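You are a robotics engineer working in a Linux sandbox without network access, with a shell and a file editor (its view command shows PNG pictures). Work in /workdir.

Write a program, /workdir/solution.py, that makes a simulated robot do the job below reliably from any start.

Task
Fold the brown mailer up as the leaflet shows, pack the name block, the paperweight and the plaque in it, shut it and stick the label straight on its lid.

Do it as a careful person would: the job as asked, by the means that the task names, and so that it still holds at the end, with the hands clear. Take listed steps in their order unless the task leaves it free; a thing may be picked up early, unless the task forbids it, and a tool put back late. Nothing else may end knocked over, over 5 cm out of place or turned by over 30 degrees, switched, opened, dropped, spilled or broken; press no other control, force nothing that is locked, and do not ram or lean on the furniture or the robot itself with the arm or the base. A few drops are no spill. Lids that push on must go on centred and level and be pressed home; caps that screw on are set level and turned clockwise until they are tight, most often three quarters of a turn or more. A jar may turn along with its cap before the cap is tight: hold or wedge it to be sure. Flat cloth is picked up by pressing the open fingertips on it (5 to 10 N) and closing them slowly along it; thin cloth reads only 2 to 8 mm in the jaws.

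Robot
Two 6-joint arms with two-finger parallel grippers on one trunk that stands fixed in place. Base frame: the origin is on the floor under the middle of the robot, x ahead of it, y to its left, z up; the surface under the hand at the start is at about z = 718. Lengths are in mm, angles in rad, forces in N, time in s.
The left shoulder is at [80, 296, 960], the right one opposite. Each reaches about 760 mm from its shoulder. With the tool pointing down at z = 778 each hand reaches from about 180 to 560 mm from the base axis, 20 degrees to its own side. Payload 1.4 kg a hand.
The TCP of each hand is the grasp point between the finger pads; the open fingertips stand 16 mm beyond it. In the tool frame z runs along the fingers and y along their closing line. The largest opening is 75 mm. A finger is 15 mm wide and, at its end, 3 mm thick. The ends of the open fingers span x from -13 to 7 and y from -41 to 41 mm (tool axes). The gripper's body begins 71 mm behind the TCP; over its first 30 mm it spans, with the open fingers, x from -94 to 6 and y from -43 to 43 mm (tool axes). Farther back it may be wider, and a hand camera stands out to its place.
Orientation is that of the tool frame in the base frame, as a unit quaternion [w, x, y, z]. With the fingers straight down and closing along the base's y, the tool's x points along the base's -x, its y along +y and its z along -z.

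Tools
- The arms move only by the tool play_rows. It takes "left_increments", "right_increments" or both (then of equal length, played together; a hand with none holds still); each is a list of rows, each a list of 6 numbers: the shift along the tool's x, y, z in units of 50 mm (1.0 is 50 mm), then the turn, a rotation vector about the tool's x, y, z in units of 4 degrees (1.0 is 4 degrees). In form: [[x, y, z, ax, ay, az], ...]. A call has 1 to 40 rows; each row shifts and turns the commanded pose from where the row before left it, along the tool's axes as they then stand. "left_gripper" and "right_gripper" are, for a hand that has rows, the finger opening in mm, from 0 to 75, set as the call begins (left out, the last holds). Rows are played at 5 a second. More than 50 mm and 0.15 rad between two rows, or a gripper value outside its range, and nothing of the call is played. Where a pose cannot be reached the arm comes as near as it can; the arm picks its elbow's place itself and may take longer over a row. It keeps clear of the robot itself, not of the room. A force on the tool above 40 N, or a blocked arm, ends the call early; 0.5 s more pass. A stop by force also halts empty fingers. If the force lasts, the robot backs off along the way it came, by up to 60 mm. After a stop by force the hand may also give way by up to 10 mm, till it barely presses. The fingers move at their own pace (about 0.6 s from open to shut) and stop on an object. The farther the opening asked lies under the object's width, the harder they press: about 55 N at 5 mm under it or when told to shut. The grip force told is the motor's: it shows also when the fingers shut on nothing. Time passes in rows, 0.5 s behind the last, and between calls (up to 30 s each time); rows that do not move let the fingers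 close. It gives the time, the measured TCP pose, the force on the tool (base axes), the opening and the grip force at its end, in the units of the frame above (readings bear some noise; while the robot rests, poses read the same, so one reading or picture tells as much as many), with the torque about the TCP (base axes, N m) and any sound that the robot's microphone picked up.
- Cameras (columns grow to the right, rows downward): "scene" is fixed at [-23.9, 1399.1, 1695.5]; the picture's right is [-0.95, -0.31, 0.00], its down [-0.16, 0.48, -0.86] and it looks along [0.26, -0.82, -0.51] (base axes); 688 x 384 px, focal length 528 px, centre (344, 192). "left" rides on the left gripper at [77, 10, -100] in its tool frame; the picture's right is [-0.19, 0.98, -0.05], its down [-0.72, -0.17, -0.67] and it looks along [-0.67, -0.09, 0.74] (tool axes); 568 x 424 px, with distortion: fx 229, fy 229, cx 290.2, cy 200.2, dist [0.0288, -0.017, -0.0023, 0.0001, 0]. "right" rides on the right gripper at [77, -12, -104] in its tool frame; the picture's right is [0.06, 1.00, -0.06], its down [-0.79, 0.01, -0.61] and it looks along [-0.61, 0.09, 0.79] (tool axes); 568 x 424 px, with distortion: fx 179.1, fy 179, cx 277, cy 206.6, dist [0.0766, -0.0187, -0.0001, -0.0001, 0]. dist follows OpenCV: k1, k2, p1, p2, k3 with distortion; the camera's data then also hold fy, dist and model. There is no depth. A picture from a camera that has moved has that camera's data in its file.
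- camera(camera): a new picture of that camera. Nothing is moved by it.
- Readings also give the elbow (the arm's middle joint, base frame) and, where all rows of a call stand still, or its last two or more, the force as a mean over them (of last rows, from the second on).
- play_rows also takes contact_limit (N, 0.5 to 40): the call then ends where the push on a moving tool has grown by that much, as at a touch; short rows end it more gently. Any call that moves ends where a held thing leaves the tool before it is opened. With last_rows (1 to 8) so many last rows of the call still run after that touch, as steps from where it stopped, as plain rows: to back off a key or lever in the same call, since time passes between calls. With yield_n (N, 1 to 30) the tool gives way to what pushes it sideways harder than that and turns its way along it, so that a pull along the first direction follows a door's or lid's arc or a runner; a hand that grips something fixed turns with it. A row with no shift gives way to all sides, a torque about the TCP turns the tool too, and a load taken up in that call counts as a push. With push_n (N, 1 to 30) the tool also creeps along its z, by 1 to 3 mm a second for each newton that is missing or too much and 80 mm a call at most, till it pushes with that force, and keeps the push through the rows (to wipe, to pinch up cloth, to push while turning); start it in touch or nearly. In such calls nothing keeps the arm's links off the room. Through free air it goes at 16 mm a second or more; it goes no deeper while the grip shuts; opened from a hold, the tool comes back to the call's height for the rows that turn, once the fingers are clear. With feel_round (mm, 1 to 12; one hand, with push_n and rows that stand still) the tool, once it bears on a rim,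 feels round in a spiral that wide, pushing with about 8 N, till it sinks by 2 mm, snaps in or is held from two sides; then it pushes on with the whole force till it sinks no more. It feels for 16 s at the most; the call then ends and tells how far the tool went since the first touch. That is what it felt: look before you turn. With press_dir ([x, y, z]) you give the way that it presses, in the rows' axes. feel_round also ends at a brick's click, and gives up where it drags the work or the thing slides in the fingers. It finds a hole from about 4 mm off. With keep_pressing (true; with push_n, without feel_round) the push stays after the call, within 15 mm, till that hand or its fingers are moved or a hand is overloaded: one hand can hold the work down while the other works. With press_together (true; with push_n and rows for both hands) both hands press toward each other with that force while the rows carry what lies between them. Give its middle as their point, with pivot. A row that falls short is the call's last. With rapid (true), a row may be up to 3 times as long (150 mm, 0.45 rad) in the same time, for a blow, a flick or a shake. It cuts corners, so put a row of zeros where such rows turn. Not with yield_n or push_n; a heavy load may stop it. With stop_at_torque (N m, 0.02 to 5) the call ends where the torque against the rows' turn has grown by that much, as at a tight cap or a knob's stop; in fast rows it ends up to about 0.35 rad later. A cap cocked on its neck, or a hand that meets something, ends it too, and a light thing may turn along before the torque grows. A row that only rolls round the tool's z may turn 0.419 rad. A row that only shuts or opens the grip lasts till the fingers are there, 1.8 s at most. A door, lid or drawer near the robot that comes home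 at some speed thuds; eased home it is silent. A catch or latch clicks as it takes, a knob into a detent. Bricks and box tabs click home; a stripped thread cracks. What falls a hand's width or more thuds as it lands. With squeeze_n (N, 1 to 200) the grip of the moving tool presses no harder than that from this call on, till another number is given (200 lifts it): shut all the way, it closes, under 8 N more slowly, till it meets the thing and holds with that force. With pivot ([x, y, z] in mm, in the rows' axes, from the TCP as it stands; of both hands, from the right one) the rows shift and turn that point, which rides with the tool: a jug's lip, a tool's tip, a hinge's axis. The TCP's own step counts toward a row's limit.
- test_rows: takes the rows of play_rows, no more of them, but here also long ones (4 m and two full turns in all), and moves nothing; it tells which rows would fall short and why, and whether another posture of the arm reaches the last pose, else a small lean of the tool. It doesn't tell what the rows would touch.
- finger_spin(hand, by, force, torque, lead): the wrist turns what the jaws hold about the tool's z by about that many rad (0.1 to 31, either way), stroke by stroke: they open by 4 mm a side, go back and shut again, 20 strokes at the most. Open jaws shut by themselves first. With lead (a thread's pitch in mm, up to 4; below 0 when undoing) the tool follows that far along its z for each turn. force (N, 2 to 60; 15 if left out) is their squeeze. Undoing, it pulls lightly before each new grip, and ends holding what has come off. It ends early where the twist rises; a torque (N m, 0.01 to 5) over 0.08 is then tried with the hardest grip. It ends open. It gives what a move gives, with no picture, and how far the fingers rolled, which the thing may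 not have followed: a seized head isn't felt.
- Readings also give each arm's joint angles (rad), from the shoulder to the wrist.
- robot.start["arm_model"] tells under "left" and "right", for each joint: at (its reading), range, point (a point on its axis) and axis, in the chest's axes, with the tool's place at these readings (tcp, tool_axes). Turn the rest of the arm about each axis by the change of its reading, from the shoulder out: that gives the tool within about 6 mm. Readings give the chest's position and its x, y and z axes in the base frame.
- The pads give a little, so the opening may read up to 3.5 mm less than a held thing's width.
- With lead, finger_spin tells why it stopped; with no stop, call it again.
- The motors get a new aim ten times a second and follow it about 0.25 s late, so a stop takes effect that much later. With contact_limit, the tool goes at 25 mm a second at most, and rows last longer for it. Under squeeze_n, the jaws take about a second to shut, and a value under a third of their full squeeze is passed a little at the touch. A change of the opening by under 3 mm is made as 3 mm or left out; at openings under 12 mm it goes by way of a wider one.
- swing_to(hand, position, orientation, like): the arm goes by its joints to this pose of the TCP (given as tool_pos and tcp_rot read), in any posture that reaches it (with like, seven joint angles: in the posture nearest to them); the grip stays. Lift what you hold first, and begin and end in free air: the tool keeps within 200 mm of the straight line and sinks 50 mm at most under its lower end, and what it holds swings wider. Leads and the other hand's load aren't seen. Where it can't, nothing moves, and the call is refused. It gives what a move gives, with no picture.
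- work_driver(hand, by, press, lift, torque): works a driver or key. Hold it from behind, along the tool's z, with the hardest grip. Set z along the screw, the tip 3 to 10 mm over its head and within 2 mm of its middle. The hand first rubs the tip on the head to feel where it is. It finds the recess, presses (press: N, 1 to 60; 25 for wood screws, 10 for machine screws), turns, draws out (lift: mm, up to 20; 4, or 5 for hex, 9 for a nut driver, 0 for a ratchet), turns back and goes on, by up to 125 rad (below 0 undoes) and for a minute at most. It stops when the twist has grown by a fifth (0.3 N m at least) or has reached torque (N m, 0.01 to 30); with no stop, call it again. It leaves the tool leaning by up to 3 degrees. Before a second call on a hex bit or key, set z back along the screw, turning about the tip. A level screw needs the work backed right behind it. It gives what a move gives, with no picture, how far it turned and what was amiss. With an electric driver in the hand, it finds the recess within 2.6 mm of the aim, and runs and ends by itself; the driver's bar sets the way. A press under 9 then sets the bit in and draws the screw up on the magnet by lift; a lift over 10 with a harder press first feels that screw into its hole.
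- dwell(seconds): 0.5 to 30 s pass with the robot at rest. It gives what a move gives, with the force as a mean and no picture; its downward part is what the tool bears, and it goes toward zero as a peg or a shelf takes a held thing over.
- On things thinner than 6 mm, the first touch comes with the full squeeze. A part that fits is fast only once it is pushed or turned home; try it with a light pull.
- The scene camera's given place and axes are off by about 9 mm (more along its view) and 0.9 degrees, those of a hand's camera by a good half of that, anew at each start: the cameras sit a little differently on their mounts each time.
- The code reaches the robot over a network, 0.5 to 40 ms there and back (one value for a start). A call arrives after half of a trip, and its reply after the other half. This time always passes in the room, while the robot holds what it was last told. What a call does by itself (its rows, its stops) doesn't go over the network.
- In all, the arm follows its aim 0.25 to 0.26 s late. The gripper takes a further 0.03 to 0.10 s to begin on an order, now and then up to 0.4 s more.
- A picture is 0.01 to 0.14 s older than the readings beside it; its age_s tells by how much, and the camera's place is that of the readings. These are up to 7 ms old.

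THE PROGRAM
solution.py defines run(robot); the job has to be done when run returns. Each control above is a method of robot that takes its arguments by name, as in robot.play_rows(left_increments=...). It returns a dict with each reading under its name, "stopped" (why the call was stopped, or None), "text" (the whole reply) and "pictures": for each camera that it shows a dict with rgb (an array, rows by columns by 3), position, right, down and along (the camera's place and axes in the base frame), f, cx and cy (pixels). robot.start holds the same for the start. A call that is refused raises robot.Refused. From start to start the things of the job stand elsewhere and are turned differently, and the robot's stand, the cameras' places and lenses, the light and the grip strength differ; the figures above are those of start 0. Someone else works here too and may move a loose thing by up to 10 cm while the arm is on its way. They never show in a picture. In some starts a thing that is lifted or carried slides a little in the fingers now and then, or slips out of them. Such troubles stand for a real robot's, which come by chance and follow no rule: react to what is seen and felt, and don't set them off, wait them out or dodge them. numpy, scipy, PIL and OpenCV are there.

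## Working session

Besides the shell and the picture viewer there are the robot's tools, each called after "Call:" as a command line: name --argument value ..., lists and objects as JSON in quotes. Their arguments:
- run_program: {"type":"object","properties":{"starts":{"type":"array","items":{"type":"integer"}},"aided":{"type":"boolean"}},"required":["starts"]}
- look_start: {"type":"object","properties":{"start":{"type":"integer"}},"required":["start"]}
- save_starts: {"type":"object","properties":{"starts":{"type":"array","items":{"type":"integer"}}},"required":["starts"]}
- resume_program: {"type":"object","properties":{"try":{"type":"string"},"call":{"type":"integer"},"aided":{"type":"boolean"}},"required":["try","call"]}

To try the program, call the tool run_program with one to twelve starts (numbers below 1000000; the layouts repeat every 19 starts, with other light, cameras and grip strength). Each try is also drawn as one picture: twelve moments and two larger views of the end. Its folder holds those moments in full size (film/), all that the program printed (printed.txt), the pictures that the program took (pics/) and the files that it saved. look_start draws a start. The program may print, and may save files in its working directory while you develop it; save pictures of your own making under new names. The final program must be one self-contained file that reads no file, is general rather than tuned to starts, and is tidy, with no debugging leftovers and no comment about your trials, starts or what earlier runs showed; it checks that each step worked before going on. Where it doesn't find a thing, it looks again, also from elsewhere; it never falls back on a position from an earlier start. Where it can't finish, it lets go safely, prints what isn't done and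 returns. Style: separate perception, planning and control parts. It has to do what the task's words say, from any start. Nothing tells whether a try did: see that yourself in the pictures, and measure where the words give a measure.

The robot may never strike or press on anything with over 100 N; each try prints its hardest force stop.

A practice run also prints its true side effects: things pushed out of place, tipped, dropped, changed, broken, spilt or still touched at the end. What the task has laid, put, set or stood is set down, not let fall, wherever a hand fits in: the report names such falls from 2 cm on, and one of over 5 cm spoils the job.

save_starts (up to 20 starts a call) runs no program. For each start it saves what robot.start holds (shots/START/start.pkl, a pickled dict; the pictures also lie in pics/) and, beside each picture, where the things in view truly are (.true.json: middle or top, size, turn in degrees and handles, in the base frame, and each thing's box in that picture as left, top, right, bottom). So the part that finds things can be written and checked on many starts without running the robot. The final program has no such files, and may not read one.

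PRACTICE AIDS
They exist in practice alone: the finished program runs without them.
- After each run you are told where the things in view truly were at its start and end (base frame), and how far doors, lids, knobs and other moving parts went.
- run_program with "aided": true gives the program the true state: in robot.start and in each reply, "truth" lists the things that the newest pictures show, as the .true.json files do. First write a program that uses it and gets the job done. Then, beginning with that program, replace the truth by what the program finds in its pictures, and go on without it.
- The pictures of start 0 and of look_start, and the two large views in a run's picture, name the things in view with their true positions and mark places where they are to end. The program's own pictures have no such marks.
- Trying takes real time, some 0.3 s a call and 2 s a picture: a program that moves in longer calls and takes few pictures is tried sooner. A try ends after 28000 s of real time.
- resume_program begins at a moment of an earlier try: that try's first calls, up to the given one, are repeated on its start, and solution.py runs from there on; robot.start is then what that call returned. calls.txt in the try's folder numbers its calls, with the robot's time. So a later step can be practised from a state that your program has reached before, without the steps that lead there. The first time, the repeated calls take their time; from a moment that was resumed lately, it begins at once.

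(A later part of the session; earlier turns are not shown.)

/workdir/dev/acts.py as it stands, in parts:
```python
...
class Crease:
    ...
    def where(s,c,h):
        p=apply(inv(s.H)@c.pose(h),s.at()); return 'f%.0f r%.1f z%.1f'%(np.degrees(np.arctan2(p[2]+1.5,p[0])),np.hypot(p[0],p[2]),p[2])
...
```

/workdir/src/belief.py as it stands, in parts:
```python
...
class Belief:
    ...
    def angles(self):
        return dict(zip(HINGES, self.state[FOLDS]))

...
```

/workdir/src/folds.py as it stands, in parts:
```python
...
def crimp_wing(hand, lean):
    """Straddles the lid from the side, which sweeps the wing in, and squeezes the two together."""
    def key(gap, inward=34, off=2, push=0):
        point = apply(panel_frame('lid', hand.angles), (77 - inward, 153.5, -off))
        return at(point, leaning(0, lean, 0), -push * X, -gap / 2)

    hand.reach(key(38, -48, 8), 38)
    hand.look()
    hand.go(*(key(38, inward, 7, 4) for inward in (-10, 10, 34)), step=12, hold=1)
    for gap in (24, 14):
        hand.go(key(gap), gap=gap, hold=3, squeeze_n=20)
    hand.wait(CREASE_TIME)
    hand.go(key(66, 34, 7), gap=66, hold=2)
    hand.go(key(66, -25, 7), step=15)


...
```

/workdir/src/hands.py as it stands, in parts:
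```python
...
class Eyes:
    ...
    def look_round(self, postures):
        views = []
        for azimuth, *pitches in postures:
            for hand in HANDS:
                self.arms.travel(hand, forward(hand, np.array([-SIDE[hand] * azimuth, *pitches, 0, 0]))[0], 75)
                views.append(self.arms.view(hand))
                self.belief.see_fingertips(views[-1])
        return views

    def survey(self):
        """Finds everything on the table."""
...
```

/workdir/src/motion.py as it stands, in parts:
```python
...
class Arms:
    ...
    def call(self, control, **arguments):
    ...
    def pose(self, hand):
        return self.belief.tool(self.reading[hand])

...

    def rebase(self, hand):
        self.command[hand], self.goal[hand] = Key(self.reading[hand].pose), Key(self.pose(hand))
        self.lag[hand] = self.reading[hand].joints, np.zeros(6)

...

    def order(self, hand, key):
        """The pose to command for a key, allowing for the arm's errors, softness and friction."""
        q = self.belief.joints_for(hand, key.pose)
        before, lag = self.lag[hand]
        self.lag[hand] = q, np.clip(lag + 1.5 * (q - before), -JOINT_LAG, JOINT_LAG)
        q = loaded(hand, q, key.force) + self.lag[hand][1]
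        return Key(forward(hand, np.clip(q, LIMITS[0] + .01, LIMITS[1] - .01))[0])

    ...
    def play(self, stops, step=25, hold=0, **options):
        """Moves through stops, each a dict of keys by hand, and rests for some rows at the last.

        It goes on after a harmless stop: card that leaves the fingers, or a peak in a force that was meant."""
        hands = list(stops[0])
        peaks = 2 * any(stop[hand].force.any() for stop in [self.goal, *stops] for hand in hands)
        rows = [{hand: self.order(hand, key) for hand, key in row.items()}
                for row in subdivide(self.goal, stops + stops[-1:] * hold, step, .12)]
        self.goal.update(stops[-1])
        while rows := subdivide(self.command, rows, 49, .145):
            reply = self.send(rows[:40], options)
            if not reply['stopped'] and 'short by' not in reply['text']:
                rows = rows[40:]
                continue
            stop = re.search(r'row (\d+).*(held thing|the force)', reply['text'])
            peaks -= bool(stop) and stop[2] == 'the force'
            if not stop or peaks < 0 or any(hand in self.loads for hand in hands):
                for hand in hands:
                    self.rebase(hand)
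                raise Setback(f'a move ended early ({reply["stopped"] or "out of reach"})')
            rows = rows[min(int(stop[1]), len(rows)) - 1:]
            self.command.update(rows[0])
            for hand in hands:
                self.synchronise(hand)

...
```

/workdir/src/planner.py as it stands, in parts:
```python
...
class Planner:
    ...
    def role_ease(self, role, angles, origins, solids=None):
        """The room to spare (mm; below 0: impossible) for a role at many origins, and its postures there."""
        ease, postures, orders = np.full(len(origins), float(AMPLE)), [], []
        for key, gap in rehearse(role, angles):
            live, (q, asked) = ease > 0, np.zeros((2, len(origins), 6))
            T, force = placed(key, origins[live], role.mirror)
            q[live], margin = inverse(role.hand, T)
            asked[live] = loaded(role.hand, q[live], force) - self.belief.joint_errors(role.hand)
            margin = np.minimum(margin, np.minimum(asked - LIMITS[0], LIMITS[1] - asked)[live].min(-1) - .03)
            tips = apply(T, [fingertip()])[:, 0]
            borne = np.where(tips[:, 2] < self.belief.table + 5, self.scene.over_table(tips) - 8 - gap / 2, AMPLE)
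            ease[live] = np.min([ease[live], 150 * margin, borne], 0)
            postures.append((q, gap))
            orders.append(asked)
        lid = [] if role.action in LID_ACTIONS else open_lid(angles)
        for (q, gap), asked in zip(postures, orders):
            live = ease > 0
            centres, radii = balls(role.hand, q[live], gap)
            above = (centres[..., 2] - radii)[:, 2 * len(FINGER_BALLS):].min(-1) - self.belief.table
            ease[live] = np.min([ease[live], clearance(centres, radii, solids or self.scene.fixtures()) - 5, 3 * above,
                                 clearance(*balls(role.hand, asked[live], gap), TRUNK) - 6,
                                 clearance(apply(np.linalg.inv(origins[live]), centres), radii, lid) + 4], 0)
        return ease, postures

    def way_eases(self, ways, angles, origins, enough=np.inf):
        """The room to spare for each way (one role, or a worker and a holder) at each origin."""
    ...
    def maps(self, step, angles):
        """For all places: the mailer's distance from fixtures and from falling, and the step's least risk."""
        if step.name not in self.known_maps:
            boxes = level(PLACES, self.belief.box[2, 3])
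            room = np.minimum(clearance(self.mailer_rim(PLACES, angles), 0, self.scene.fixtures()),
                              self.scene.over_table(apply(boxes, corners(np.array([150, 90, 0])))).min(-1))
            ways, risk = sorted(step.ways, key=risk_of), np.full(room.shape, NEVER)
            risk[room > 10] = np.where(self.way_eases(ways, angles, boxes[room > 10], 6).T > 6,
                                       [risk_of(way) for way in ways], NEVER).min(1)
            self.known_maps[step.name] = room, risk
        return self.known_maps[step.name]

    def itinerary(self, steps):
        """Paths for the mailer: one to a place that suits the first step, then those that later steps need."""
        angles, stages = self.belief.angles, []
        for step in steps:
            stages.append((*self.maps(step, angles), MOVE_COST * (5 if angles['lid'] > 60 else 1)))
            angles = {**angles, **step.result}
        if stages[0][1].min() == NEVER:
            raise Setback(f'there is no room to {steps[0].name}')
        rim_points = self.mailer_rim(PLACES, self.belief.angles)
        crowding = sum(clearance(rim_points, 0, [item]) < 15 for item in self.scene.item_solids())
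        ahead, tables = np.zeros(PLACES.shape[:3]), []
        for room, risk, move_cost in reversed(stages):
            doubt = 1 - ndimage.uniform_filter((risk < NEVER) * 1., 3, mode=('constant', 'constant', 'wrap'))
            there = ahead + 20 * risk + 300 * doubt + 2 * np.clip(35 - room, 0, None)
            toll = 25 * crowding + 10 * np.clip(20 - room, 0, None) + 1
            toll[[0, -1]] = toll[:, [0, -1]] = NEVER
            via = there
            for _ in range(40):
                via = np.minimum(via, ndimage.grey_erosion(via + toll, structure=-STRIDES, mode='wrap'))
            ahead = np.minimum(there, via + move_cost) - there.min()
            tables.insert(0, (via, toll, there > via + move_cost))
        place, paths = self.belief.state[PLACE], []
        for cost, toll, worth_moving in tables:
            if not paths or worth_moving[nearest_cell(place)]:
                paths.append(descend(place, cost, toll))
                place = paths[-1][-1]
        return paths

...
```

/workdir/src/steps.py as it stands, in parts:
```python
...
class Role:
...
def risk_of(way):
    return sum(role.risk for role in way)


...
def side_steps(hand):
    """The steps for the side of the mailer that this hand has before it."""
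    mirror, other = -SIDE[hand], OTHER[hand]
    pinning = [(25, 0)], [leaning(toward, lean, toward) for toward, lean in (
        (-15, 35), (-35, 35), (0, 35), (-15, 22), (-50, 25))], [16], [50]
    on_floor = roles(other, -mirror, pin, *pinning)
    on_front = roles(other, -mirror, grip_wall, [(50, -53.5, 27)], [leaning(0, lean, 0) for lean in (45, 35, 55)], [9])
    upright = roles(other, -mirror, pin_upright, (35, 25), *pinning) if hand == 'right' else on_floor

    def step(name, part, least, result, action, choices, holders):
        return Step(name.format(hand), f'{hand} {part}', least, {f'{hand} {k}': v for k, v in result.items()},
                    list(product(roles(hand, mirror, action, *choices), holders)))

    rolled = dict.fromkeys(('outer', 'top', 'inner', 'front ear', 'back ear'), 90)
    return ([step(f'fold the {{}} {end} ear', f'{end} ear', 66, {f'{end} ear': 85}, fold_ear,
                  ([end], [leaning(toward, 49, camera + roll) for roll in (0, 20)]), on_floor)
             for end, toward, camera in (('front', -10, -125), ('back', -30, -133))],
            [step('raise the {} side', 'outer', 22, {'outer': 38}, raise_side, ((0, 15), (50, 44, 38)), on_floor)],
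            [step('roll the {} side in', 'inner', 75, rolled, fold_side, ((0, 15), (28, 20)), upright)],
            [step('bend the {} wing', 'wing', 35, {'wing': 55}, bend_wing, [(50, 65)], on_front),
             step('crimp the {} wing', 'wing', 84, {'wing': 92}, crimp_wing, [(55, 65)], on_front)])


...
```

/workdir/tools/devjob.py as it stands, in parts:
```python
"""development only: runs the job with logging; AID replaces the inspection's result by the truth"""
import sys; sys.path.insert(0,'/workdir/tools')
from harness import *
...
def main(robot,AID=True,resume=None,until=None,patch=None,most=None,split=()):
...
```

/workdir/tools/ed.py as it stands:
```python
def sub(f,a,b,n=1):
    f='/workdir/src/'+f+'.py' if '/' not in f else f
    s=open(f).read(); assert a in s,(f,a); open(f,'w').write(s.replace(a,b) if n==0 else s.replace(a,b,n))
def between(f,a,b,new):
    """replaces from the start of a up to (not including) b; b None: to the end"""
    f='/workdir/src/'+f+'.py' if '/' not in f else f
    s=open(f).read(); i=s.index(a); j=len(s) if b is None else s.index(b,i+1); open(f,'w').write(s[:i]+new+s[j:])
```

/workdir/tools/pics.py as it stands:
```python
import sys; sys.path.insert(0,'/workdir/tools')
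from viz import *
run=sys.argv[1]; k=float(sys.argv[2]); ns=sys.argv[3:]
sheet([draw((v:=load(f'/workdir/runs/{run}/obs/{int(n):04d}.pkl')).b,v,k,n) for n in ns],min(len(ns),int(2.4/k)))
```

```bash
cd /workdir && export OMP_NUM_THREADS=1 && cat > /tmp/e.py <<'E'
import sys; sys.path.insert(0,'/workdir/tools')
from ed import *
sub('planner',"radii, lid) + 4], 0)","radii, lid) + 10], 0)")
between('planner',"            risk[room > 10] = np.where","            self.known_maps[step.name] = room",'''            eases = self.way_eases(ways, angles, boxes[room > 10], 6).T
            risks = [risk_of(way) for way in ways] + 8 * (6 - eases).clip(0)
            risk[room > 10] = np.where(eases > 1, risks, NEVER).min(1)
''')
sub('planner',"        angles, stages = self.belief.angles, []\n","        angles, stages = self.belief.angles, []\n        self.known_maps.pop(steps[0].name, None)\n")
sub('planner',"(risk < NEVER) * 1.","(risk < 12) * 1.")
E
python /tmp/e.py; cat src/route.py src/geometry.py; cat > solution.py <<'E'
import sys; sys.path.insert(0,'/workdir/tools')
from devjob import *
def run(robot): main(robot,resume='099_start43/at610',most=3)
E
```

```text
from things import *

# ======================================================================================================
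# Planning: ways for one arm
# ======================================================================================================


def joint_distance(a, b):
    return norm((a - b) * JOINT_LEVER)


def resample(points, lengths, step):
    """Evenly spaced points along a path whose legs have these lengths."""
    along = np.r_[0, np.cumsum(lengths)]
    stops = np.linspace(0, along[-1], int(along[-1] / step) + 2)
    return np.stack([np.interp(stops, along, column) for column in np.transpose(points)], 1)


def find_route(start, goal, room, berth):
    """Joint angles from start to goal that keep room(q) at the berth, by growing two random trees."""
    random = np.random.default_rng(0)
    at_start, at_goal = room(np.array([start, goal])) - 2

    def roomy(q):
        near_ends = np.minimum(at_start + joint_distance(q, start) / 10, at_goal + joint_distance(q, goal) / 10)
        return (room(q) >= np.minimum(berth, near_ends)).all()

    def free(a, b):
        q = np.linspace(a, b, int(joint_distance(a, b) / 10) + 2)
        return roomy(q[::5]) and roomy(q)

    def nearest(branches, q):
        return branches[joint_distance(np.array([branch[-1] for branch in branches]), q).argmin()]

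    def shortened(path):
        for _ in range(40):
            i, j = np.sort(random.choice(len(path) - 1, 2, replace=False))
            a, b = (path[k] + random.random() * (path[k + 1] - path[k]) for k in (i, j))
            if free(a, b):
                path = path[:i + 1] + [a, b] + path[j + 1:]

    if free(start, goal):
        return np.array([start, goal])
    trees = [[start]], [[goal]]
    for i in range(1500):
        aim = start + random.random() * (goal - start) + random.normal(size=6) * (60 + i / 2) / JOINT_LEVER
        aim = np.clip(aim, LIMITS[0] + .08, LIMITS[1] - .08)
        branch = nearest(trees[i % 2], aim)
        q = branch[-1] + (aim - branch[-1]) * min(1, 100 / joint_distance(aim, branch[-1]))
        if free(branch[-1], q):
            trees[i % 2].append(branch + [q])
            other = nearest(trees[1 - i % 2], q)
            if free(q, other[-1]):
                return shortened((branch + [q] + other[::-1])[::-1 if i % 2 else 1])
    return None
import re
from collections import Counter, namedtuple
from contextlib import ExitStack, contextmanager, suppress
from itertools import product

import cv2
import numpy as np
from scipy import ndimage, optimize, spatial, special
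from scipy.spatial.transform import Rotation

# ======================================================================================================
# Geometry (mm, N; angles in degrees, but joint angles and rotation vectors in rad)
# ======================================================================================================

DEG = np.pi / 180
X, Y, Z = np.eye(3)


class Setback(Exception):
    """A step did not go as meant: the hands let go, and the job is looked at anew."""


def norm(v):
    return np.linalg.norm(v, axis=-1)


def unit(v):
    return np.asarray(v, float) / (norm(v)[..., None] + 1e-12)


def dot(a, b):
    return (a * b).sum(-1)


def wrap(degrees, period=360):
    return (degrees + period / 2) % period - period / 2


def grid(*axes):
    return np.stack(np.meshgrid(*axes, indexing='ij'), -1).astype(float)


def heading(azimuth):
    return np.array([np.cos(azimuth * DEG), np.sin(azimuth * DEG), 0])


def turn(axis, angle):
    """Rotation matrices about coordinate axis 0, 1 or 2."""
    R = np.zeros(np.shape(angle) + (3, 3))
    i, j = (axis + 1) % 3, (axis + 2) % 3
    R[..., axis, axis] = 1
    R[..., i, i] = R[..., j, j] = np.cos(angle)
    R[..., j, i], R[..., i, j] = np.sin(angle), -np.sin(angle)
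    return R


def rot(vector):
    return cv2.Rodrigues(np.asarray(vector, float))[0]


def rotvec(R):
    return Rotation.from_matrix(R).as_rotvec()


def axes(z, x):
    """The rotation with this z axis and its x axis as near to x as may be."""
    y = unit(np.cross(z, x))
    return np.column_stack([np.cross(y, unit(z)), y, unit(z)])


def frame(R, p=(0, 0, 0)):
    T = np.zeros(np.broadcast_shapes(np.shape(R)[:-2], np.shape(p)[:-1]) + (4, 4))
    T[..., :3, :3], T[..., :3, 3], T[..., 3, 3] = R, p, 1
    return T


def shift(x, y, z):
    return frame(np.eye(3), (x, y, z))


def level(place, height):
    """Level frames from places (x, y, yaw)."""
    place = np.asarray(place, float)
    return frame(turn(2, place[..., 2] * DEG), place * [1, 1, 0] + height * Z)


def place_of(T):
    return np.array([T[0, 3], T[1, 3], np.arctan2(T[1, 0], T[0, 0]) / DEG])


def about(point, axis, degrees):
    R = rot(unit(axis) * degrees * DEG)
    return frame(R, point - R @ point)


def inv(T):
    return frame(T[:3, :3].T, -T[:3, :3].T @ T[:3, 3])


def apply(T, points):
    """Points in one frame, or a list of points in each of many frames."""
    origin = T[:3, 3] if T.ndim == 2 else T[..., None, :3, 3]
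    return np.asarray(points, float) @ np.swapaxes(T[..., :3, :3], -1, -2) + origin


def nudged(T, twist):
    return frame(rot(twist[3:]) @ T[:3, :3], T[:3, 3] + twist[:3])


def blend(A, B, share):
    return nudged(A, share * np.r_[B[:3, 3] - A[:3, 3], rotvec(B[:3, :3] @ A[:3, :3].T)])


def solid(T, low, high):
    """A cuboid, as the frame of its middle and its half sizes."""
    return T @ shift(*np.add(low, high) / 2), np.subtract(high, low) / 2


def clearance(centres, radii, solids):
    """The least distance between sets of balls and some cuboids."""
    least = np.full(centres.shape[:-2], 1e3)
    for T, half in solids:
        out = abs((centres - T[:3, 3]) @ T[:3, :3]) - half
        least = np.minimum(least, (norm(np.maximum(out, 0)) + np.minimum(out.max(-1), 0) - radii).min(-1))
    return least


def apart(first, second):
    """The least distance between two sets of balls."""
    (a, a_radii), (b, b_radii) = first, second
    square = dot(a, a)[..., :, None] + dot(b, b)[..., None, :] - 2 * a @ np.swapaxes(b, -1, -2)
    return (np.sqrt(np.maximum(square, 0)) - a_radii[:, None] - b_radii).min((-1, -2))
```

Call:
resume_program --try "099_start43" --call 610 --aided true

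```text
start 43: the program ran to its end; ended at 1773 s after 251 calls; force stops 0; side effects: none; picture: runs/100_start43/film.png
truly, at the start (base frame, mm): brown mailer middle [424.0, 35.0, 727.0], turned -129.0 degrees; name block middle [550.0, 259.0, 735.0], turned -27.0 degrees; brown mailer inside top [427.0, 32.0, 729.0], turned -129.0 degrees; paperweight middle [452.0, 266.0, 734.0], turned 74.0 degrees; plaque middle [659.0, 201.0, 734.0], turned -131.0 degrees; label middle [504.0, -354.0, 801.0], turned -87.0 degrees; brown mailer left front ear middle [430.0, 169.0, 727.0], turned to -0.0 degrees (shut 90.0, open 0.0); brown mailer right front ear middle [294.0, 0.0, 727.0], turned to -0.0 degrees (shut 90.0, open 0.0); brown mailer right inner wall middle [313.0, -104.0, 727.0], turned to 0.0 degrees (shut 90.0, open 0.0); brown mailer right wall top middle [332.0, -80.0, 727.0], turned to 0.0 degrees (shut 90.0, open 0.0); brown mailer front wall middle [361.0, 85.0, 727.0], turned to 0.0 degrees (shut 90.0, open 0.0); brown mailer right outer wall middle [352.0, -56.0, 727.0], turned to -0.0 degrees (shut 90.0, open 0.0); brown mailer left outer wall middle [497.0, 125.0, 727.0], turned to -0.0 degrees (shut 90.0, open 0.0); brown mailer left wall top middle [516.0, 149.0, 727.0], turned to 0.0 degrees (shut 90.0, open 0.0); brown mailer left inner wall middle [535.0, 173.0, 727.0], turned to 0.0 degrees (shut 90.0, open 0.0); brown mailer right back ear middle [419.0, -100.0, 727.0], turned to 0.0 degrees (shut 90.0, open 0.0)
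truly, at the end (base frame, mm): brown mailer middle [448.0, 82.0, 727.0], turned -90.0 degrees; name block middle [467.0, 100.0, 738.0], turned -90.0 degrees; brown mailer inside top [452.0, 82.0, 729.0], turned -90.0 degrees; paperweight middle [441.0, 34.0, 737.0], turned -1.0 degrees; plaque middle [431.0, 101.0, 737.0], turned -88.0 degrees; label middle [504.0, -354.0, 801.0], turned -87.0 degrees; brown mailer left lid wing middle [446.0, 160.0, 796.0], turned to 87.8 degrees (shut 90.0, open 0.0); brown mailer tuck flap middle [392.0, 82.0, 836.0], turned to 45.3 degrees (shut 90.0, open 0.0); brown mailer left wall top middle [449.0, 167.0, 782.0], turned to 91.0 degrees (shut 90.0, open 0.0); brown mailer left outer wall middle [449.0, 171.0, 755.0], turned to 89.5 degrees (shut 90.0, open 0.0); brown mailer left inner wall middle [449.0, 163.0, 755.0], turned to 88.3 degrees (shut 90.0, open 0.0); label feeder middle [547.0, -352.0, 763.0], turned -87.0 degrees; brown mailer lid middle [458.0, 82.0, 812.0], turned to 54.3 degrees (shut 90.0, open 0.0); brown mailer front wall middle [395.0, 82.0, 754.0], turned to 90.9 degrees (shut 90.0, open 0.0)
truly, parts that move: brown mailer left front ear turns from 90 (shut) to 0 (open) degrees: -0 at the start, -0 to 90.6 on the way, 89.5 at the end; brown mailer right front ear turns from 90 (shut) to 0 (open) degrees: -0 at the start, -0 to 89.5 on the way, 89.5 at the end; brown mailer right inner wall turns from 90 (shut) to 0 (open) degrees: 0 at the start, 0 to 96.6 on the way, 96.5 at the end; brown mailer right wall top turns from 90 (shut) to 0 (open) degrees: 0 at the start, 0 to 82.8 on the way, 82.7 at the end; brown mailer front wall turns from 90 (shut) to 0 (open) degrees: 0 at the start, 0 to 91.4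 on the way, 90.9 at the end; brown mailer right outer wall turns from 90 (shut) to 0 (open) degrees: -0 at the start, -0 to 89.5 on the way, 89.5 at the end; brown mailer left outer wall turns from 90 (shut) to 0 (open) degrees: -0 at the start, -0 to 90.5 on the way, 89.5 at the end; brown mailer left wall top turns from 90 (shut) to 0 (open) degrees: 0 at the start, 0 to 99.3 on the way, 91 at the end
```

```bash
cd /workdir && python tools/l.py 100; cat tools/f.sh; tail -3 runs/100_start43/printed.txt | cut -c1-300
```

```text
== 100_start43
S14@610 carry 613 plaque l [670,195,-130] > [397,64,-90] put 632 pla[-21,-12,10,0,0] =[390,68,-90]
S15@636 F636 r+1[50]r0 =[391,69,-91] rw55
S16@662 F662 r+1[55]r0 =[397,75,-89] b91 l-12 rw82 F687 r+1[55]r1 =[398,81,-87] F712 r+1[65]r0 > 725 stopped in row 4 (right hand): the held thing left the tool; the commanded pose is n =[404,86,-85] rw91
S17@739 F739 l-1[50]r0 =[404,87,-84] l-15 lw54
S18@765 F765 l-1[55]r0 =[411,81,-87] l-12 lw85
S19@790 F790 r+1[60]r0 =[418,82,-86] l-9 t56
S20@816 F816 l-1[30] !! 825 the lid does not go down @ shut_lid:308  =[439,81,-89] l45 lw87 F831 l-1[15] =[444,82,-90] f91 l54 t45 F845 r+1[15] =[448,82,-90] !! 859 could not shut the lid: the lid does not go down @ complete:46
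#!/bin/bash
# f.sh run from to
awk -v a=$2 -v b=$3 '$1>=a && $1<=b' /workdir/runs/$1/fine.txt | sed 's/ pl  / /'
```

```bash
cd /workdir && tools/f.sh 100_start43 812 830; ls runs/100_start43/obs | tail -22 | tr '\n' ' '; python tools/pics.py 100_start43 .8 813 815 818
```

```text
812 l[-67,-55,93] d[6,5,10] F[2,-1,-3] g23
813 l[-68,-28,206] d[-5,5,11] F[-3,-3,-2] g75
815 r[60,-50,101] d[-1,-1,-1] F[2,-1,0] g75
817 r[420,-181,282] d[-1,0,0] F[-1,0,-2] g75
818 l[-68,-28,206] d[-5,5,11] F[0,-2,0] g33
819 l[-12,65,213] d[-7,6,16] F[0,-2,0] g33
821 l[-9,-48,71] d[0,-5,1] F[-1,-2,1] g33 l74 t78 lw88 x432 y79
822 l[-9,-48,91] d[1,6,13] F[-1,-1,1] g42 l66 t57
823 l[-6,-52,66] d[3,6,9] F[-1,1,2] g42 l83
824 l[-2,-50,70] d[7,8,14] F[-1,1,1] g42 l81
825 l[-21,-50,130] d[2,8,13] F[1,0,-3] g42 l45
826 sw  l50
827 sw 
828 l[-66,-49,196] d[-2,0,1] F[-1,-2,-2] g75 l45 x439 y81 yaw-89
830 r[49,-65,105] d[1,0,0] F[-2,2,-1] g75
0739.pkl 0743.pkl 0749.pkl 0763.pkl 0765.pkl 0769.pkl 0775.pkl 0788.pkl 0790.pkl 0794.pkl 0800.pkl 0814.pkl 0816.pkl 0820.pkl 0829.pkl 0831.pkl 0835.pkl 0843.pkl 0845.pkl 0849.pkl 0857.pkl 0859.pkl Traceback (most recent call last):
  File "/workdir/tools/pics.py", line 4, in <module>
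    sheet([draw((v:=load(f'/workdir/runs/{run}/obs/{int(n):04d}.pkl')).b,v,k,n) for n in ns],min(len(ns),int(2.4/k)))
                    ~~~~^^^^^^^^^^^^^^^^^^^^^^^^^^^^^^^^^^^^^^^^^^^^^
  File "/workdir/tools/viz.py", line 21, in load
    h,p,r,st,truth,fresh,tag=pickle.load(open(f,'rb')); p['rgb']=cv2.imdecode(p['rgb'],1); v=View(p,Reading(r,h)); b=Belief()
                                         ~~~~^^^^^^^^
FileNotFoundError: [Errno 2] No such file or directory: '/workdir/runs/100_start43/obs/0813.pkl'
```

View /workdir/runs/100_start43/film.png

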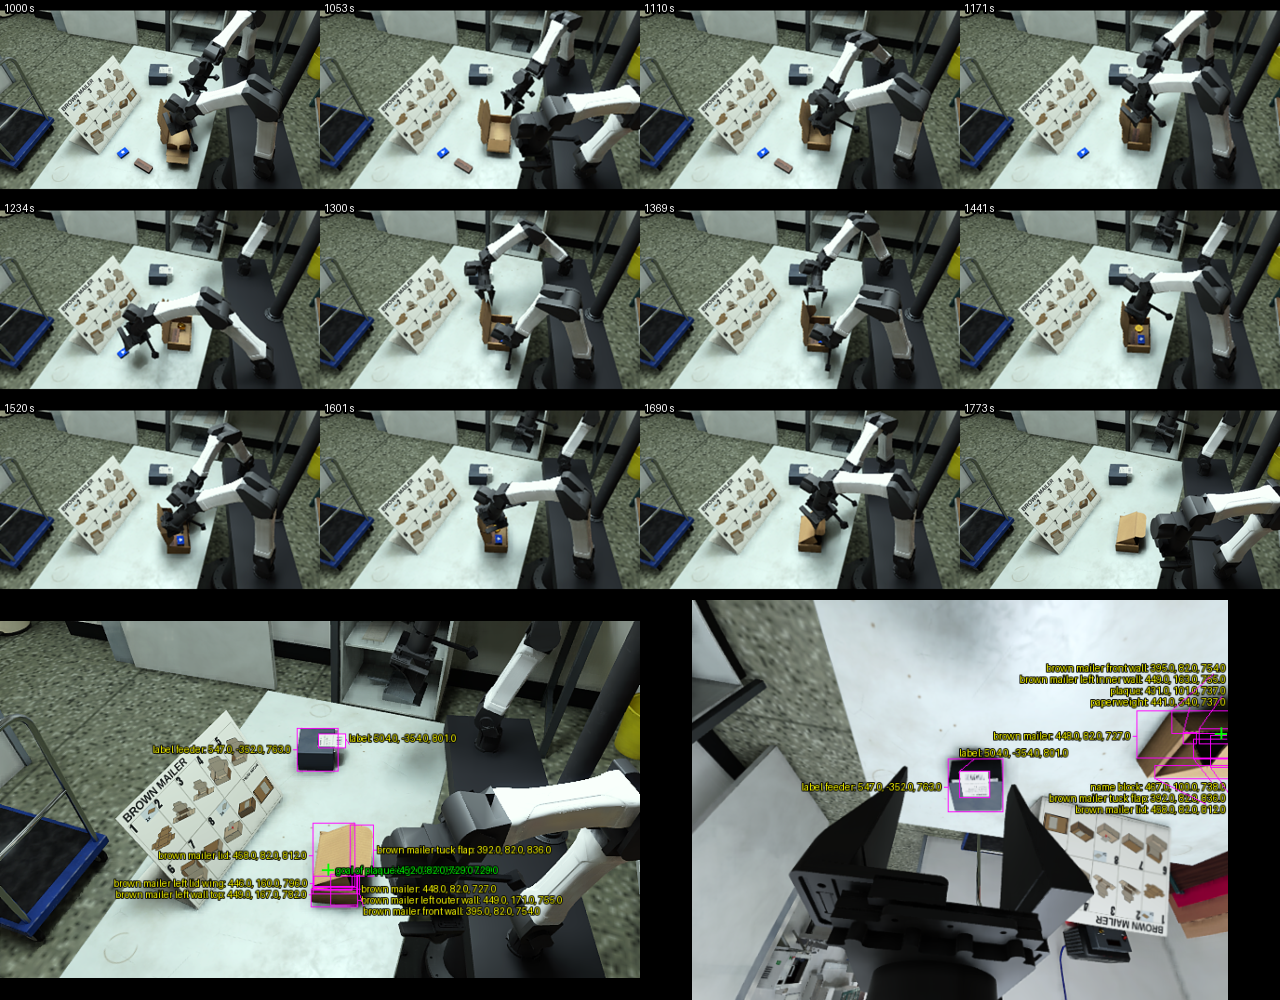

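```bash
cd /workdir && tools/f.sh 100_start43 636 686 | cut -c1-110; tools/f.sh 100_start43 790 812 | cut -c1-110; cat tools/harness.py
```

```text
637 r[420,-125,283] d[1,-2,1] F[0,2,-1] g75
638 l[-33,-1,145] d[0,-2,2] F[-1,-3,0] g32
639 l[-51,-54,72] d[-1,0,0] F[1,1,-1] g32
641 l[-48,-52,29] d[3,1,2] F[1,-2,5] g32
642 l[-46,-54,29] d[3,1,2] F[0,1,4] g3
643 l[-48,-54,28] d[2,1,1] F[1,0,12] g3
644 r[422,-119,283] d[1,-3,1] F[0,-2,-2] g30
645 r[137,79,136] d[-1,2,-1] F[1,-6,0] g30
647 r[98,68,105] d[-1,0,0] F[1,-1,1] g30
648 r[99,67,104] d[0,-1,-2] F[1,-4,2] g2
649 r[73,43,110] d[1,-2,-1] F[5,-2,-2] g2 rw99
650 dw 
651 r[90,48,109] d[1,-1,-2] F[-1,3,1] g2 rw55
652 r[90,49,109] d[0,0,-1] F[1,-1,0] g30
653 r[111,26,148] d[-1,-1,-2] F[-3,3,-1] g30
654 r[111,26,148] d[-1,-1,-2] F[-2,3,0] g30
655 r[125,14,208] d[0,0,0] F[-3,3,0] g30
656 l[-45,-54,29] d[5,1,2] F[-1,-1,1] g3
657 l[-45,-56,29] d[4,-1,2] F[0,1,1] g23
658 l[-69,-57,84] d[0,-2,0] F[1,1,-2] g23
659 l[-34,-3,143] d[-1,-2,0] F[-3,-3,0] g75
661 r[114,-26,165] d[-1,-2,-1] F[1,-2,0] g75
663 r[422,-118,281] d[0,-1,-1] F[-1,0,-2] g75
664 l[-34,-4,144] d[-1,-2,0] F[-3,-3,-1] g32
665 l[-49,-55,72] d[1,-1,0] F[1,3,-2] g32
667 l[-47,-53,29] d[4,1,2] F[1,-2,3] g32
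668 l[-46,-53,29] d[4,1,2] F[0,0,1] g3
669 l[-47,-53,27] d[3,1,0] F[-1,0,14] g3
670 r[423,-119,282] d[1,-2,0] F[-1,1,-1] g38
671 r[124,53,96] d[-1,0,0] F[2,-4,1] g38
673 r[68,52,98] d[9,15,1] F[15,-2,7] g38 l-16 rw116 x401 y80 yaw-84
674 r[71,53,97] d[12,13,-1] F[8,2,4] g24 l-12 rw122
675 r[72,55,96] d[12,11,-2] F[8,3,7] g14 rw138
676 dw 
677 r[59,33,94] d[5,7,-3] F[1,5,-1] g66 l-9 rw82 y78 yaw-86
678 r[112,27,96] d[1,-2,0] F[-1,3,-2] g66 x397 y76 yaw-88
679 r[112,27,96] d[1,-2,0] F[-1,2,-1] g66
680 r[134,26,147] d[-1,-1,-1] F[0,0,-2] g66 b91
681 l[-44,-54,28] d[2,3,1] F[-1,2,2] g3
682 l[-45,-57,28] d[2,0,1] F[0,0,-1] g23
683 l[-67,-59,84] d[0,-2,1] F[1,-1,-1] g23
684 l[-29,-8,143] d[-2,-2,-1] F[-2,-1,-1] g75 l-12
686 r[121,-35,164] d[1,-2,-2] F[1,-2,-1] g75
791 r[421,-167,282] d[-2,0,0] F[-2,1,-1] g75
792 l[-20,2,163] d[-1,11,16] F[0,-2,-1] g32
793 l[-44,-44,85] d[6,9,13] F[1,1,1] g32
795 l[-42,-47,39] d[9,7,12] F[-1,-2,1] g32
796 l[-40,-54,39] d[9,5,12] F[0,0,2] g3 l-13 x417 y83
797 l[-41,-54,37] d[8,5,10] F[-3,-2,13] g3
798 r[420,-180,282] d[-2,0,0] F[0,0,0] g30
799 r[90,82,212] d[-2,4,2] F[1,-7,-1] g30
801 r[45,74,183] d[-2,0,-2] F[0,0,0] g30
802 r[45,76,183] d[-2,2,-3] F[-1,7,1] g2 l-10
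803 r[45,63,156] d[-2,-2,2] F[3,-3,6] g2 l-18 t97
804 dw 
805 r[47,52,175] d[1,0,0] F[0,0,0] g2 l-9 t56
806 r[47,51,175] d[0,-1,-1] F[-1,0,-1] g30
807 r[89,32,191] d[-1,-1,-2] F[-3,3,-2] g30
808 r[89,32,191] d[-1,-1,-2] F[-1,3,-1] g30
809 r[114,21,237] d[-1,-1,-1] F[-2,3,0] g30
810 l[-40,-54,39] d[10,6,12] F[-1,-3,1] g3
811 l[-41,-54,39] d[10,6,12] F[-1,0,0] g23
812 l[-67,-55,93] d[6,5,10] F[2,-1,-3] g23
"""development only: logs calls, saves observations"""
import sys,pickle,os,time,json; sys.path.insert(0,'/workdir/src')
import numpy as np,cv2
np.set_printoptions(precision=1,suppress=True,linewidth=200)
SHORT={'front wall':'front','back wall':'back','lid':'lid','tuck flap':'tuck'}
for a in ('left ','right '):
    for u,w in {'front ear':'front ear','back ear':'back ear','lid wing':'wing','outer wall':'outer','wall top':'top','inner wall':'inner'}.items(): SHORT[a+u]=a+w
def tight(o): return ' '.join(o.replace('. ',' ').replace('.]',']').split()).replace('[ ','[').replace(' ]',']').replace('-0 ','0 ')
class Spy:
    def __init__(s,robot,n=0):
        s.robot=robot; s.start=s.r=robot.start; s.Refused=robot.Refused; s.n=n; s.truth={}; s.fresh={}; s.note(s.r); s.tag=''; s.belief=None; s.f=open('log.txt','w'); os.makedirs('obs',exist_ok=True)
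    def log(s,*a): print(tight(' '.join(map(str,a))),file=s.f,flush=True)
    def note(s,r):
        if 'truth' in r: s.fresh={SHORT.get(t['name'][13:],t['name']):t for t in r['truth']}; s.truth.update(s.fresh)
    def __getattr__(s,name):
        def f(**kw):
            s.n+=1; r=getattr(s.robot,name)(**kw); s.note(r)
            if 'clock' in r: s.r={k:v for k,v in r.items() if k not in('pictures','truth','text')}
            for l in r['text'].split('\n'):
                if not l.startswith(('clock','left_','right_','chest','taken','left joints','right joints','stops so far')): s.log('>',s.n,l[:200])
            if name=='camera':
                h=kw['camera']; p=dict(r['pictures'][h]); p['rgb']=cv2.imencode('.jpg',np.asarray(p['rgb']),[cv2.IMWRITE_JPEG_QUALITY,98,cv2.IMWRITE_JPEG_SAMPLING_FACTOR,0x111111])[1]
                b=s.belief and (s.belief.state,s.belief.covariance)
                pickle.dump((h,p,s.r,b,s.truth,list(s.fresh),s.tag),open('obs/%04d.pkl'%s.n,'wb'))
            elif getattr(s.__dict__.get('after'),'__call__',None): s.after(name,kw)
            return r
        return f
```

```bash
cd /workdir && tools/f.sh 100_start43 772 789 | cut -c1-110; tools/f.sh 100_start43 696 704 | cut -c1-110; tools/f.sh 100_start43 721 731 | cut -c1-110; grep '^>' runs/100_start43/log.txt; grep -E '^ *(77[6-9]|78[0-3])' runs/100_start43/calls.txt | cut -c1-200; cat runs/09*/log.txt runs/08*/log.txt | grep '^>' | cut -d' ' -f3- | sed 's/[0-9.]\+/N/g' | sort | uniq -c
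```

```text
772 r[47,-55,26] d[-2,0,-1] F[-1,2,16] g3
773 l[-292,-113,276] d[-8,-3,-6] F[0,0,-2] g38
774 l[-123,60,104] d[3,6,8] F[1,-4,1] g38
776 l[-67,54,110] d[-7,19,13] F[-13,3,3] g38 lw118 x416 y76 yaw-92
777 l[-69,56,110] d[-9,19,12] F[-9,0,5] g24 l-11 lw127
778 l[-70,59,110] d[-10,17,12] F[-7,-2,4] g14 lw144
779 dw 
780 l[-57,40,106] d[-2,14,10] F[-3,2,1] g66 lw85 x414 y78 yaw-89
781 l[-109,31,106] d[2,4,9] F[2,-2,0] g66 x411 y80
782 l[-109,31,106] d[2,5,10] F[1,-2,0] g66
783 l[-137,27,155] d[-2,2,6] F[0,-2,-2] g66
784 r[44,-55,28] d[-2,3,1] F[3,-2,4] g3 yaw-87
785 r[45,-55,29] d[-2,3,2] F[1,1,0] g23
786 r[69,-59,83] d[1,-2,-1] F[-2,3,-2] g23
787 l[-19,1,163] d[0,10,16] F[-3,-2,-2] g75
789 r[42,-54,104] d[0,0,-1] F[-2,3,0] g75
696 r[123,52,97] d[-2,0,-1] F[1,-3,1] g38
698 r[68,49,99] d[8,14,1] F[13,-2,3] g38 l-14 rw116 x404 y88 yaw-82
699 r[71,50,97] d[11,13,-2] F[8,-2,4] g24 l-11 rw122
700 r[72,52,97] d[11,10,-2] F[6,2,5] g14 l-9 rw138
701 dw 
702 r[60,30,94] d[5,5,-3] F[2,4,-1] g66 rw82 x402 y86 yaw-84
703 r[111,27,96] d[0,-3,-2] F[-1,3,-1] g66 x399 y83 yaw-87
704 r[111,27,96] d[0,-3,-2] F[0,2,-2] g66
721 r[124,52,97] d[-1,0,0] F[0,-4,1] g38
723 r[64,49,101] d[7,13,3] F[13,0,5] g38 rw118 x406 y92 yaw-82
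724 r[66,53,101] d[9,15,2] F[10,-1,6] g25 rw129
725 r[68,60,102] d[11,18,3] F[2,0,1] g13 rw155
726 sw  l-10
727 r[66,57,101] d[9,15,2] F[8,-2,5] g13 rw153
728 dw 
729 r[63,37,98] d[6,16,0] F[8,4,2] g66 l-14 rw91
730 r[111,23,97] d[1,-2,-1] F[-1,4,-2] g66 x404 y89 yaw-85
731 r[112,23,96] d[1,-2,-2] F[0,4,-2] g66
> 725 stopped in row 4 (right hand): the held thing left the tool; the commanded pose is now the measured one
776 1565.1 s play_rows
777 1566.4 s play_rows
778 1567.8 s play_rows
779 1576.3 s dwell
780 1577.4 s play_rows
781 1578.8 s play_rows
782 1579.5 s play_rows
783 1581.2 s play_rows
      2 heard: click, click
      1 heard: thud, thud
      6 left hand out of reach, approached as far as the arm can: row N (row N: the arm would meet the robot's body; short by N mm and N rad)
      9 right hand out of reach, approached as far as the arm can: row N (row N: the arm would meet the robot's body; short by N mm and N rad)
      3 stopped (left hand): the force on the tool passed its limit at N N (the readings are from after the stop); the commanded pose is now the measured one
     12 stopped in row N (left hand): the force on the tool passed its limit at N N (the readings are from after the stop); the commanded pose is now the measured one
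      1 stopped in row N (right hand): the arm was blocked; the commanded pose is now the measured one
      6 stopped in row N (right hand): the force on the tool passed its limit at N N (the readings are from after the stop); the commanded pose is now the measured one
      2 stopped in row N (right hand): the held thing left the tool; the commanded pose is now the measured one
     31 stops so far: N, the hardest at N N
     23 the left forearm leant on something, up to N N
     21 the right forearm leant on something, up to N N
```

```bash
cd /workdir && tools/f.sh 100_start43 740 767 | grep ' l\[' | cut -c1-110; grep -c leant runs/0[89]*/log.txt | grep -v ':0'; grep -h leant runs/0[89]*/log.txt | awk '{printf "%s:%s ", $2,$(NF-1)}'
```

```text
740 l[-288,-117,276] d[-6,-3,-6] F[1,-1,-2] g75
747 l[-288,-119,276] d[-5,-4,-6] F[0,1,0] g30
748 l[-141,71,145] d[-1,2,7] F[1,-4,0] g30
750 l[-99,71,114] d[1,8,8] F[-1,1,0] g30
751 l[-99,67,115] d[1,4,9] F[1,-4,0] g2
752 l[-74,48,120] d[-4,5,10] F[-2,-1,-1] g2 l-17 lw97
754 l[-90,50,119] d[-2,3,9] F[-1,-2,3] g2 l-15 lw54
755 l[-88,51,118] d[-1,4,8] F[-1,-1,1] g30
756 l[-110,27,156] d[1,3,8] F[1,1,-2] g30
757 l[-110,27,156] d[0,3,8] F[1,1,-1] g30
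758 l[-129,12,211] d[-5,2,5] F[1,1,-3] g30
762 l[-68,-19,206] d[-5,5,11] F[-2,-4,-2] g75
766 l[-291,-111,276] d[-8,-2,-6] F[1,1,-1] g75
runs/085_start39/log.txt:4
runs/085_start43/log.txt:1
runs/085_start45/log.txt:4
runs/085_start46/log.txt:5
runs/086_start41/log.txt:13
runs/086_start45/log.txt:1
runs/087_start38/log.txt:2
runs/087_start41/log.txt:6
runs/087_start43/log.txt:6
runs/087_start48/log.txt:2
266:5 267:4 268:4 392:4 233:6 219:7 220:4 221:5 223:7 210:6 219:5 220:4 229:4 230:4 149:5 150:5 153:6 154:6 155:6 156:6 157:6 158:6 159:6 160:6 161:6 162:6 163:6 180:6 162:11 163:9 153:4 155:13 156:13 157:12 158:12 159:12 115:11 117:8 118:8 119:8 120:8 121:8 139:14 155:6 
```

```bash
cd /workdir && for r in 085_start39 085_start45 086_start41 087_start38 087_start41 087_start43 087_start48; do echo $r; awk '/^(fold|move|carry)/{last=$0} /^=/{pl=$4} /leant/{if(last!=seen){print "  ",$2,$4,pl,last; seen=last}}' runs/$r/log.txt | cut -c1-140; done; tools/f.sh 087_start43 112 122 | cut -c1-140
```

```text
085_start39
   266 left [423,37,-82] fold 261 r+1 fold_ear['front'] r0 + l-1 pin[10, 50] r0
   392 left [433,27,-87] fold 368 r+1 fold_side[0, 44, 28] r1 + l-1 grip_ears[35] r0
085_start45
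   219 left [420,82,-90] fold 214 r+1 fold_ear['front'] r0 + l-1 pin[10, 50] r0
086_start41
   149 right [436,-39,-28] fold 122 l-1 fold_back[30] r2 + r-1 pin[20] r0
087_start38
   162 left [363,87,-162] fold 136 r+1 fold_back[30] r2 + l+1 pin[20] r0
087_start41
   153 right [435,-39,-28] fold 129 l-1 fold_back[30] r2 + r-1 pin[20] r0
087_start43
   115 left [356,119,-172] fold 91 r+1 fold_back[15] r1 + l+1 pin[20] r0
087_start48
   139 right [327,-42,-146] fold 131 r+1 fold_back[30] r2 + l+1 pin[20] r0
   155 right [327,-43,-146] fold 147 r+1 fold_back[30] r2 + l+1 pin[20] r2
112 r[9,22,117] d[-3,-3,2] F[2,4,1] g0 b96 l18
113 r[10,158,39] d[-2,1,2] F[0,0,2] g0 b48 l11
114 r[10,92,22] d[-2,-1,0] F[2,1,2] g0
115 r[11,15,27] d[0,0,3] F[3,13,17] g0 b144 l-29 rbe-19 lbe-19
116 dw  b146 l-32 rbe-26 lbe-26
117 r[9,110,44] d[-3,1,-1] F[-1,-1,-4] g0 b138 l-21 t-1 rbe-13
118 r[10,228,46] d[-2,0,1] F[0,-1,-1] g0
119 r[10,228,46] d[-2,0,1] F[0,0,-2] g0
120 r[18,250,99] d[-2,-1,2] F[0,0,-2] g0
121 l[12,-39,2] d[2,0,0] F[-2,1,-1] g0 b84 l-14 lbe-12
122 l[14,-48,66] d[4,0,1] F[0,0,-2] g0
```

```bash
cd /workdir && cat > /tmp/e.py <<'E'
import sys; sys.path.insert(0,'/workdir/tools')
from ed import *
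sub('motion','''                for hand in hands:
                    self.rebase(hand)
''','''                self.rebase()
''')
sub('motion','''            for hand in hands:
                self.synchronise(hand)
''','''            self.synchronise()
''')
sub('motion','''        for hand in HANDS:
            self.rebase(hand)
''','''        self.rebase()
''')
between('motion',"    def rebase(","    def order(",'''    def rebase(self):
        for hand, reading in self.reading.items():
            self.command[hand], self.goal[hand] = Key(reading.pose), Key(self.pose(hand))
            self.lag[hand] = reading.joints, np.zeros(6)

    def synchronise(self):
        """Rows are relative; one absolute move makes the commanded poses exactly known."""
        for hand, (T, _) in self.command.items():
            self.call('swing_to', hand=hand, position=T[:3, 3].tolist(),
                      orientation=np.roll(Rotation.from_matrix(T[:3, :3]).as_quat(), 1).tolist())

''')
sub('job','''        for hand in HANDS:
            self.arms.synchronise(hand)
        self.eyes.survey()''','''        self.arms.synchronise()
        self.eyes.survey()''')
sub('job','''                for hand in HANDS:
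                    self.arms.synchronise(hand)
''','''                self.arms.synchronise()
''')
sub('folds',"    for gap in (24, 14):\n        hand.go(key(gap), gap=gap, hold=3, squeeze_n=20)","    for gap in (24, 11 if hand.angles['right wing'] < 70 else 8):\n        hand.go(key(gap), gap=gap, hold=3, squeeze_n=30)")
sub('steps',"crimp_wing, [(55, 65)]","crimp_wing, [(65, 55)]")
E
python /tmp/e.py; cat > solution.py <<'E'
import sys; sys.path.insert(0,'/workdir/tools')
from devjob import *
def run(robot): main(robot,resume='100_start43/at662',most=3,split=('shut_lid',))
E
```

```text
(no output)
```

Call:
resume_program --try "100_start43" --call 662 --aided true

```text
start 43: the program ran to its end; ended at 1677 s after 161 calls; force stops 0; side effects: none; picture: runs/101_start43/film.png
truly, at the start (base frame, mm): brown mailer middle [424.0, 35.0, 727.0], turned -129.0 degrees; name block middle [550.0, 259.0, 735.0], turned -27.0 degrees; brown mailer inside top [427.0, 32.0, 729.0], turned -129.0 degrees; paperweight middle [452.0, 266.0, 734.0], turned 74.0 degrees; plaque middle [659.0, 201.0, 734.0], turned -131.0 degrees; label middle [504.0, -354.0, 801.0], turned -87.0 degrees; brown mailer left front ear middle [430.0, 169.0, 727.0], turned to -0.0 degrees (shut 90.0, open 0.0); brown mailer right front ear middle [294.0, 0.0, 727.0], turned to -0.0 degrees (shut 90.0, open 0.0); brown mailer right inner wall middle [313.0, -104.0, 727.0], turned to 0.0 degrees (shut 90.0, open 0.0); brown mailer right wall top middle [332.0, -80.0, 727.0], turned to 0.0 degrees (shut 90.0, open 0.0); brown mailer front wall middle [361.0, 85.0, 727.0], turned to 0.0 degrees (shut 90.0, open 0.0); brown mailer right outer wall middle [352.0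, -56.0, 727.0], turned to -0.0 degrees (shut 90.0, open 0.0); brown mailer left outer wall middle [497.0, 125.0, 727.0], turned to -0.0 degrees (shut 90.0, open 0.0); brown mailer left wall top middle [516.0, 149.0, 727.0], turned to 0.0 degrees (shut 90.0, open 0.0); brown mailer left inner wall middle [535.0, 173.0, 727.0], turned to 0.0 degrees (shut 90.0, open 0.0); brown mailer right back ear middle [419.0, -100.0, 727.0], turned to 0.0 degrees (shut 90.0, open 0.0)
truly, at the end (base frame, mm): brown mailer middle [452.0, 54.0, 727.0], turned -99.0 degrees; name block middle [477.0, 68.0, 738.0], turned -102.0 degrees; paperweight middle [442.0, 8.0, 737.0], turned -9.0 degrees; plaque middle [440.0, 76.0, 737.0], turned -96.0 degrees; label middle [504.0, -354.0, 801.0], turned -87.0 degrees; brown mailer tuck flap middle [399.0, 63.0, 833.0], turned to 59.4 degrees (shut 90.0, open 0.0); brown mailer left lid wing middle [462.0, 132.0, 797.0], turned to 87.8 degrees (shut 90.0, open 0.0); brown mailer left wall top middle [465.0, 139.0, 782.0], turned to 91.7 degrees (shut 90.0, open 0.0); label feeder middle [547.0, -352.0, 763.0], turned -87.0 degrees; brown mailer left outer wall middle [466.0, 142.0, 755.0], turned to 89.5 degrees (shut 90.0, open 0.0); brown mailer left inner wall middle [465.0, 135.0, 755.0], turned to 87.6 degrees (shut 90.0, open 0.0); brown mailer lid middle [462.0, 53.0, 813.0], turned to 53.2 degrees (shut 90.0, open 0.0); brown mailer front wall middle [399.0, 63.0, 754.0], turned to 90.9 degrees (shut 90.0, open 0.0); brown mailer right lid wing middle [438.0, -20.0, 797.0], turned to 92.9 degrees (shut 90.0, open 0.0); brown mailer right wall top middle [438.0, -30.0, 783.0], turned to 82.8 degrees (shut 90.0, open 0.0)
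truly, parts that move: brown mailer left front ear turns from 90 (shut) to 0 (open) degrees: -0 at the start, -0 to 89.5 on the way, 89.5 at the end; brown mailer right front ear turns from 90 (shut) to 0 (open) degrees: -0 at the start, -0 to 89.5 on the way, 89.5 at the end; brown mailer right inner wall turns from 90 (shut) to 0 (open) degrees: 0 at the start, 0 to 96.6 on the way, 96.4 at the end; brown mailer right wall top turns from 90 (shut) to 0 (open) degrees: 0 at the start, 0 to 82.9 on the way, 82.8 at the end; brown mailer front wall turns from 90 (shut) to 0 (open) degrees: 0 at the start, 0 to 91.4 on the way, 90.9 at the end; brown mailer right outer wall turns from 90 (shut) to 0 (open) degrees: -0 at the start, -0 to 89.5 on the way, 89.5 at the end; brown mailer left outer wall turns from 90 (shut) to 0 (open) degrees: -0 at the start, -0 to 89.5 on the way, 89.5 at the end; brown mailer left wall top turns from 90 (shut) to 0 (open) degrees: 0 at the start, 0 to 91.7 on the way, 91.7 at the end
```

```bash
cd /workdir && python tools/l.py 101
```

```text
== 101_start43
S16@662 F662 r+1[65]r0 =[398,75,-89] b91 l-12 rw93
S17@687 F687 l-1[50]r0 =[397,75,-88] lw54
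S18@713 F713 l-1[65]r0 =[401,68,-90] lw88
S19@738 F738 r+1[60]r0 =[402,69,-90] t58
S20@764 F764 l-1[30] = l-17 t67 F783 l-1[30] =[450,55,-99] l26 t76 F802 l-1[15] =[452,54,-99] f91 l53 t59 !! 821 could not shut the lid: it does not stay as it should @ complete:44
```

```bash
cd /workdir && tools/f.sh 101_start43 766 817 | grep ' l\[' | cut -c1-110; grep -l "def shut" dev/*.py runs/0[4-7]*/solution.py | tail -3
```

```text
766 l[-60,-34,196] d[-1,-3,1] F[-1,-1,0] g33
767 l[-6,62,199] d[-1,-5,2] F[1,-1,1] g33
769 l[-4,49,152] d[2,14,6] F[-1,4,11] g33 l-17 t116
770 l[-9,-1,123] d[-4,-6,-4] F[0,3,0] g33 t93
771 l[-12,-31,94] d[-7,-13,-8] F[1,3,0] g33 l-15 t70
772 l[-13,-45,57] d[-7,-14,-13] F[0,1,3] g33
773 l[-10,-49,75] d[-4,-8,-3] F[-1,-3,0] g42
774 l[-6,-47,66] d[-1,-3,-1] F[-1,0,1] g42
775 l[-6,-47,55] d[-1,-3,-1] F[-1,0,2] g42
776 l[-11,-51,50] d[-6,-7,-7] F[-1,-2,0] g42
778 l[-6,-48,54] d[-1,-4,-3] F[0,0,-2] g42
779 l[-21,-48,119] d[-1,-3,1] F[0,1,-2] g42
780 l[-36,-3,145] d[-2,-3,1] F[-2,-3,-1] g75 l-17 t67
785 l[-36,-3,145] d[-2,-4,1] F[0,-2,0] g33 l-15
786 l[-4,73,199] d[1,0,1] F[-2,-6,-2] g33
788 l[-5,57,153] d[0,17,6] F[-3,4,12] g33 t112
789 l[-5,54,145] d[0,47,16] F[-7,3,18] g34 l-17 t123
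790 l[-5,39,137] d[0,56,34] F[-8,3,20] g34 l-8 t132
791 l[-3,15,130] d[2,46,61] F[-8,-4,22] g35 l13 t138
792 l[-20,-94,75] d[-4,-8,-3] F[-1,-4,0] g42 l30 t76 x445 y51 yaw-95
793 l[-18,-92,65] d[-2,-4,-2] F[-1,0,1] g42
794 l[-18,-94,54] d[-3,-5,-2] F[0,0,1] g42
795 l[-22,-97,49] d[-6,-9,-7] F[0,0,1] g42
797 l[-16,-92,54] d[0,-4,-2] F[0,0,-2] g42
798 l[-32,-93,118] d[-1,-3,0] F[1,0,-3] g42
799 l[-41,-58,143] d[-1,-4,-1] F[-1,-1,0] g75 l26 x450 y55 yaw-99
804 l[-41,-58,143] d[-1,-4,0] F[0,1,1] g33
805 l[-5,3,175] d[0,-4,1] F[0,1,1] g33
807 l[-4,-16,114] d[-1,-12,-4] F[2,4,3] g33 l43 t97
808 l[-5,-28,99] d[-2,-11,-5] F[2,4,2] g33 l55
809 l[-5,-38,81] d[-2,-12,-7] F[2,3,1] g33 l66 t94
810 l[-7,-44,62] d[-3,-11,-8] F[-1,-3,6] g33 f91 l78 t85 x452
811 l[-6,-48,77] d[-2,-4,-1] F[-1,-3,1] g42 l74 t76
812 l[-4,-50,66] d[0,-4,-2] F[-1,0,4] g42 l82 t74
813 l[-5,-51,59] d[0,-4,2] F[-2,-2,12] g42 l86 t53
814 l[-5,-51,58] d[-1,-4,1] F[-2,-1,15] g42 t46
816 l[-5,-51,58] d[-1,-3,2] F[-2,-5,6] g42
817 l[-13,-51,120] d[-1,-4,-1] F[1,4,0] g42 l53 t59
dev/acts.py
```

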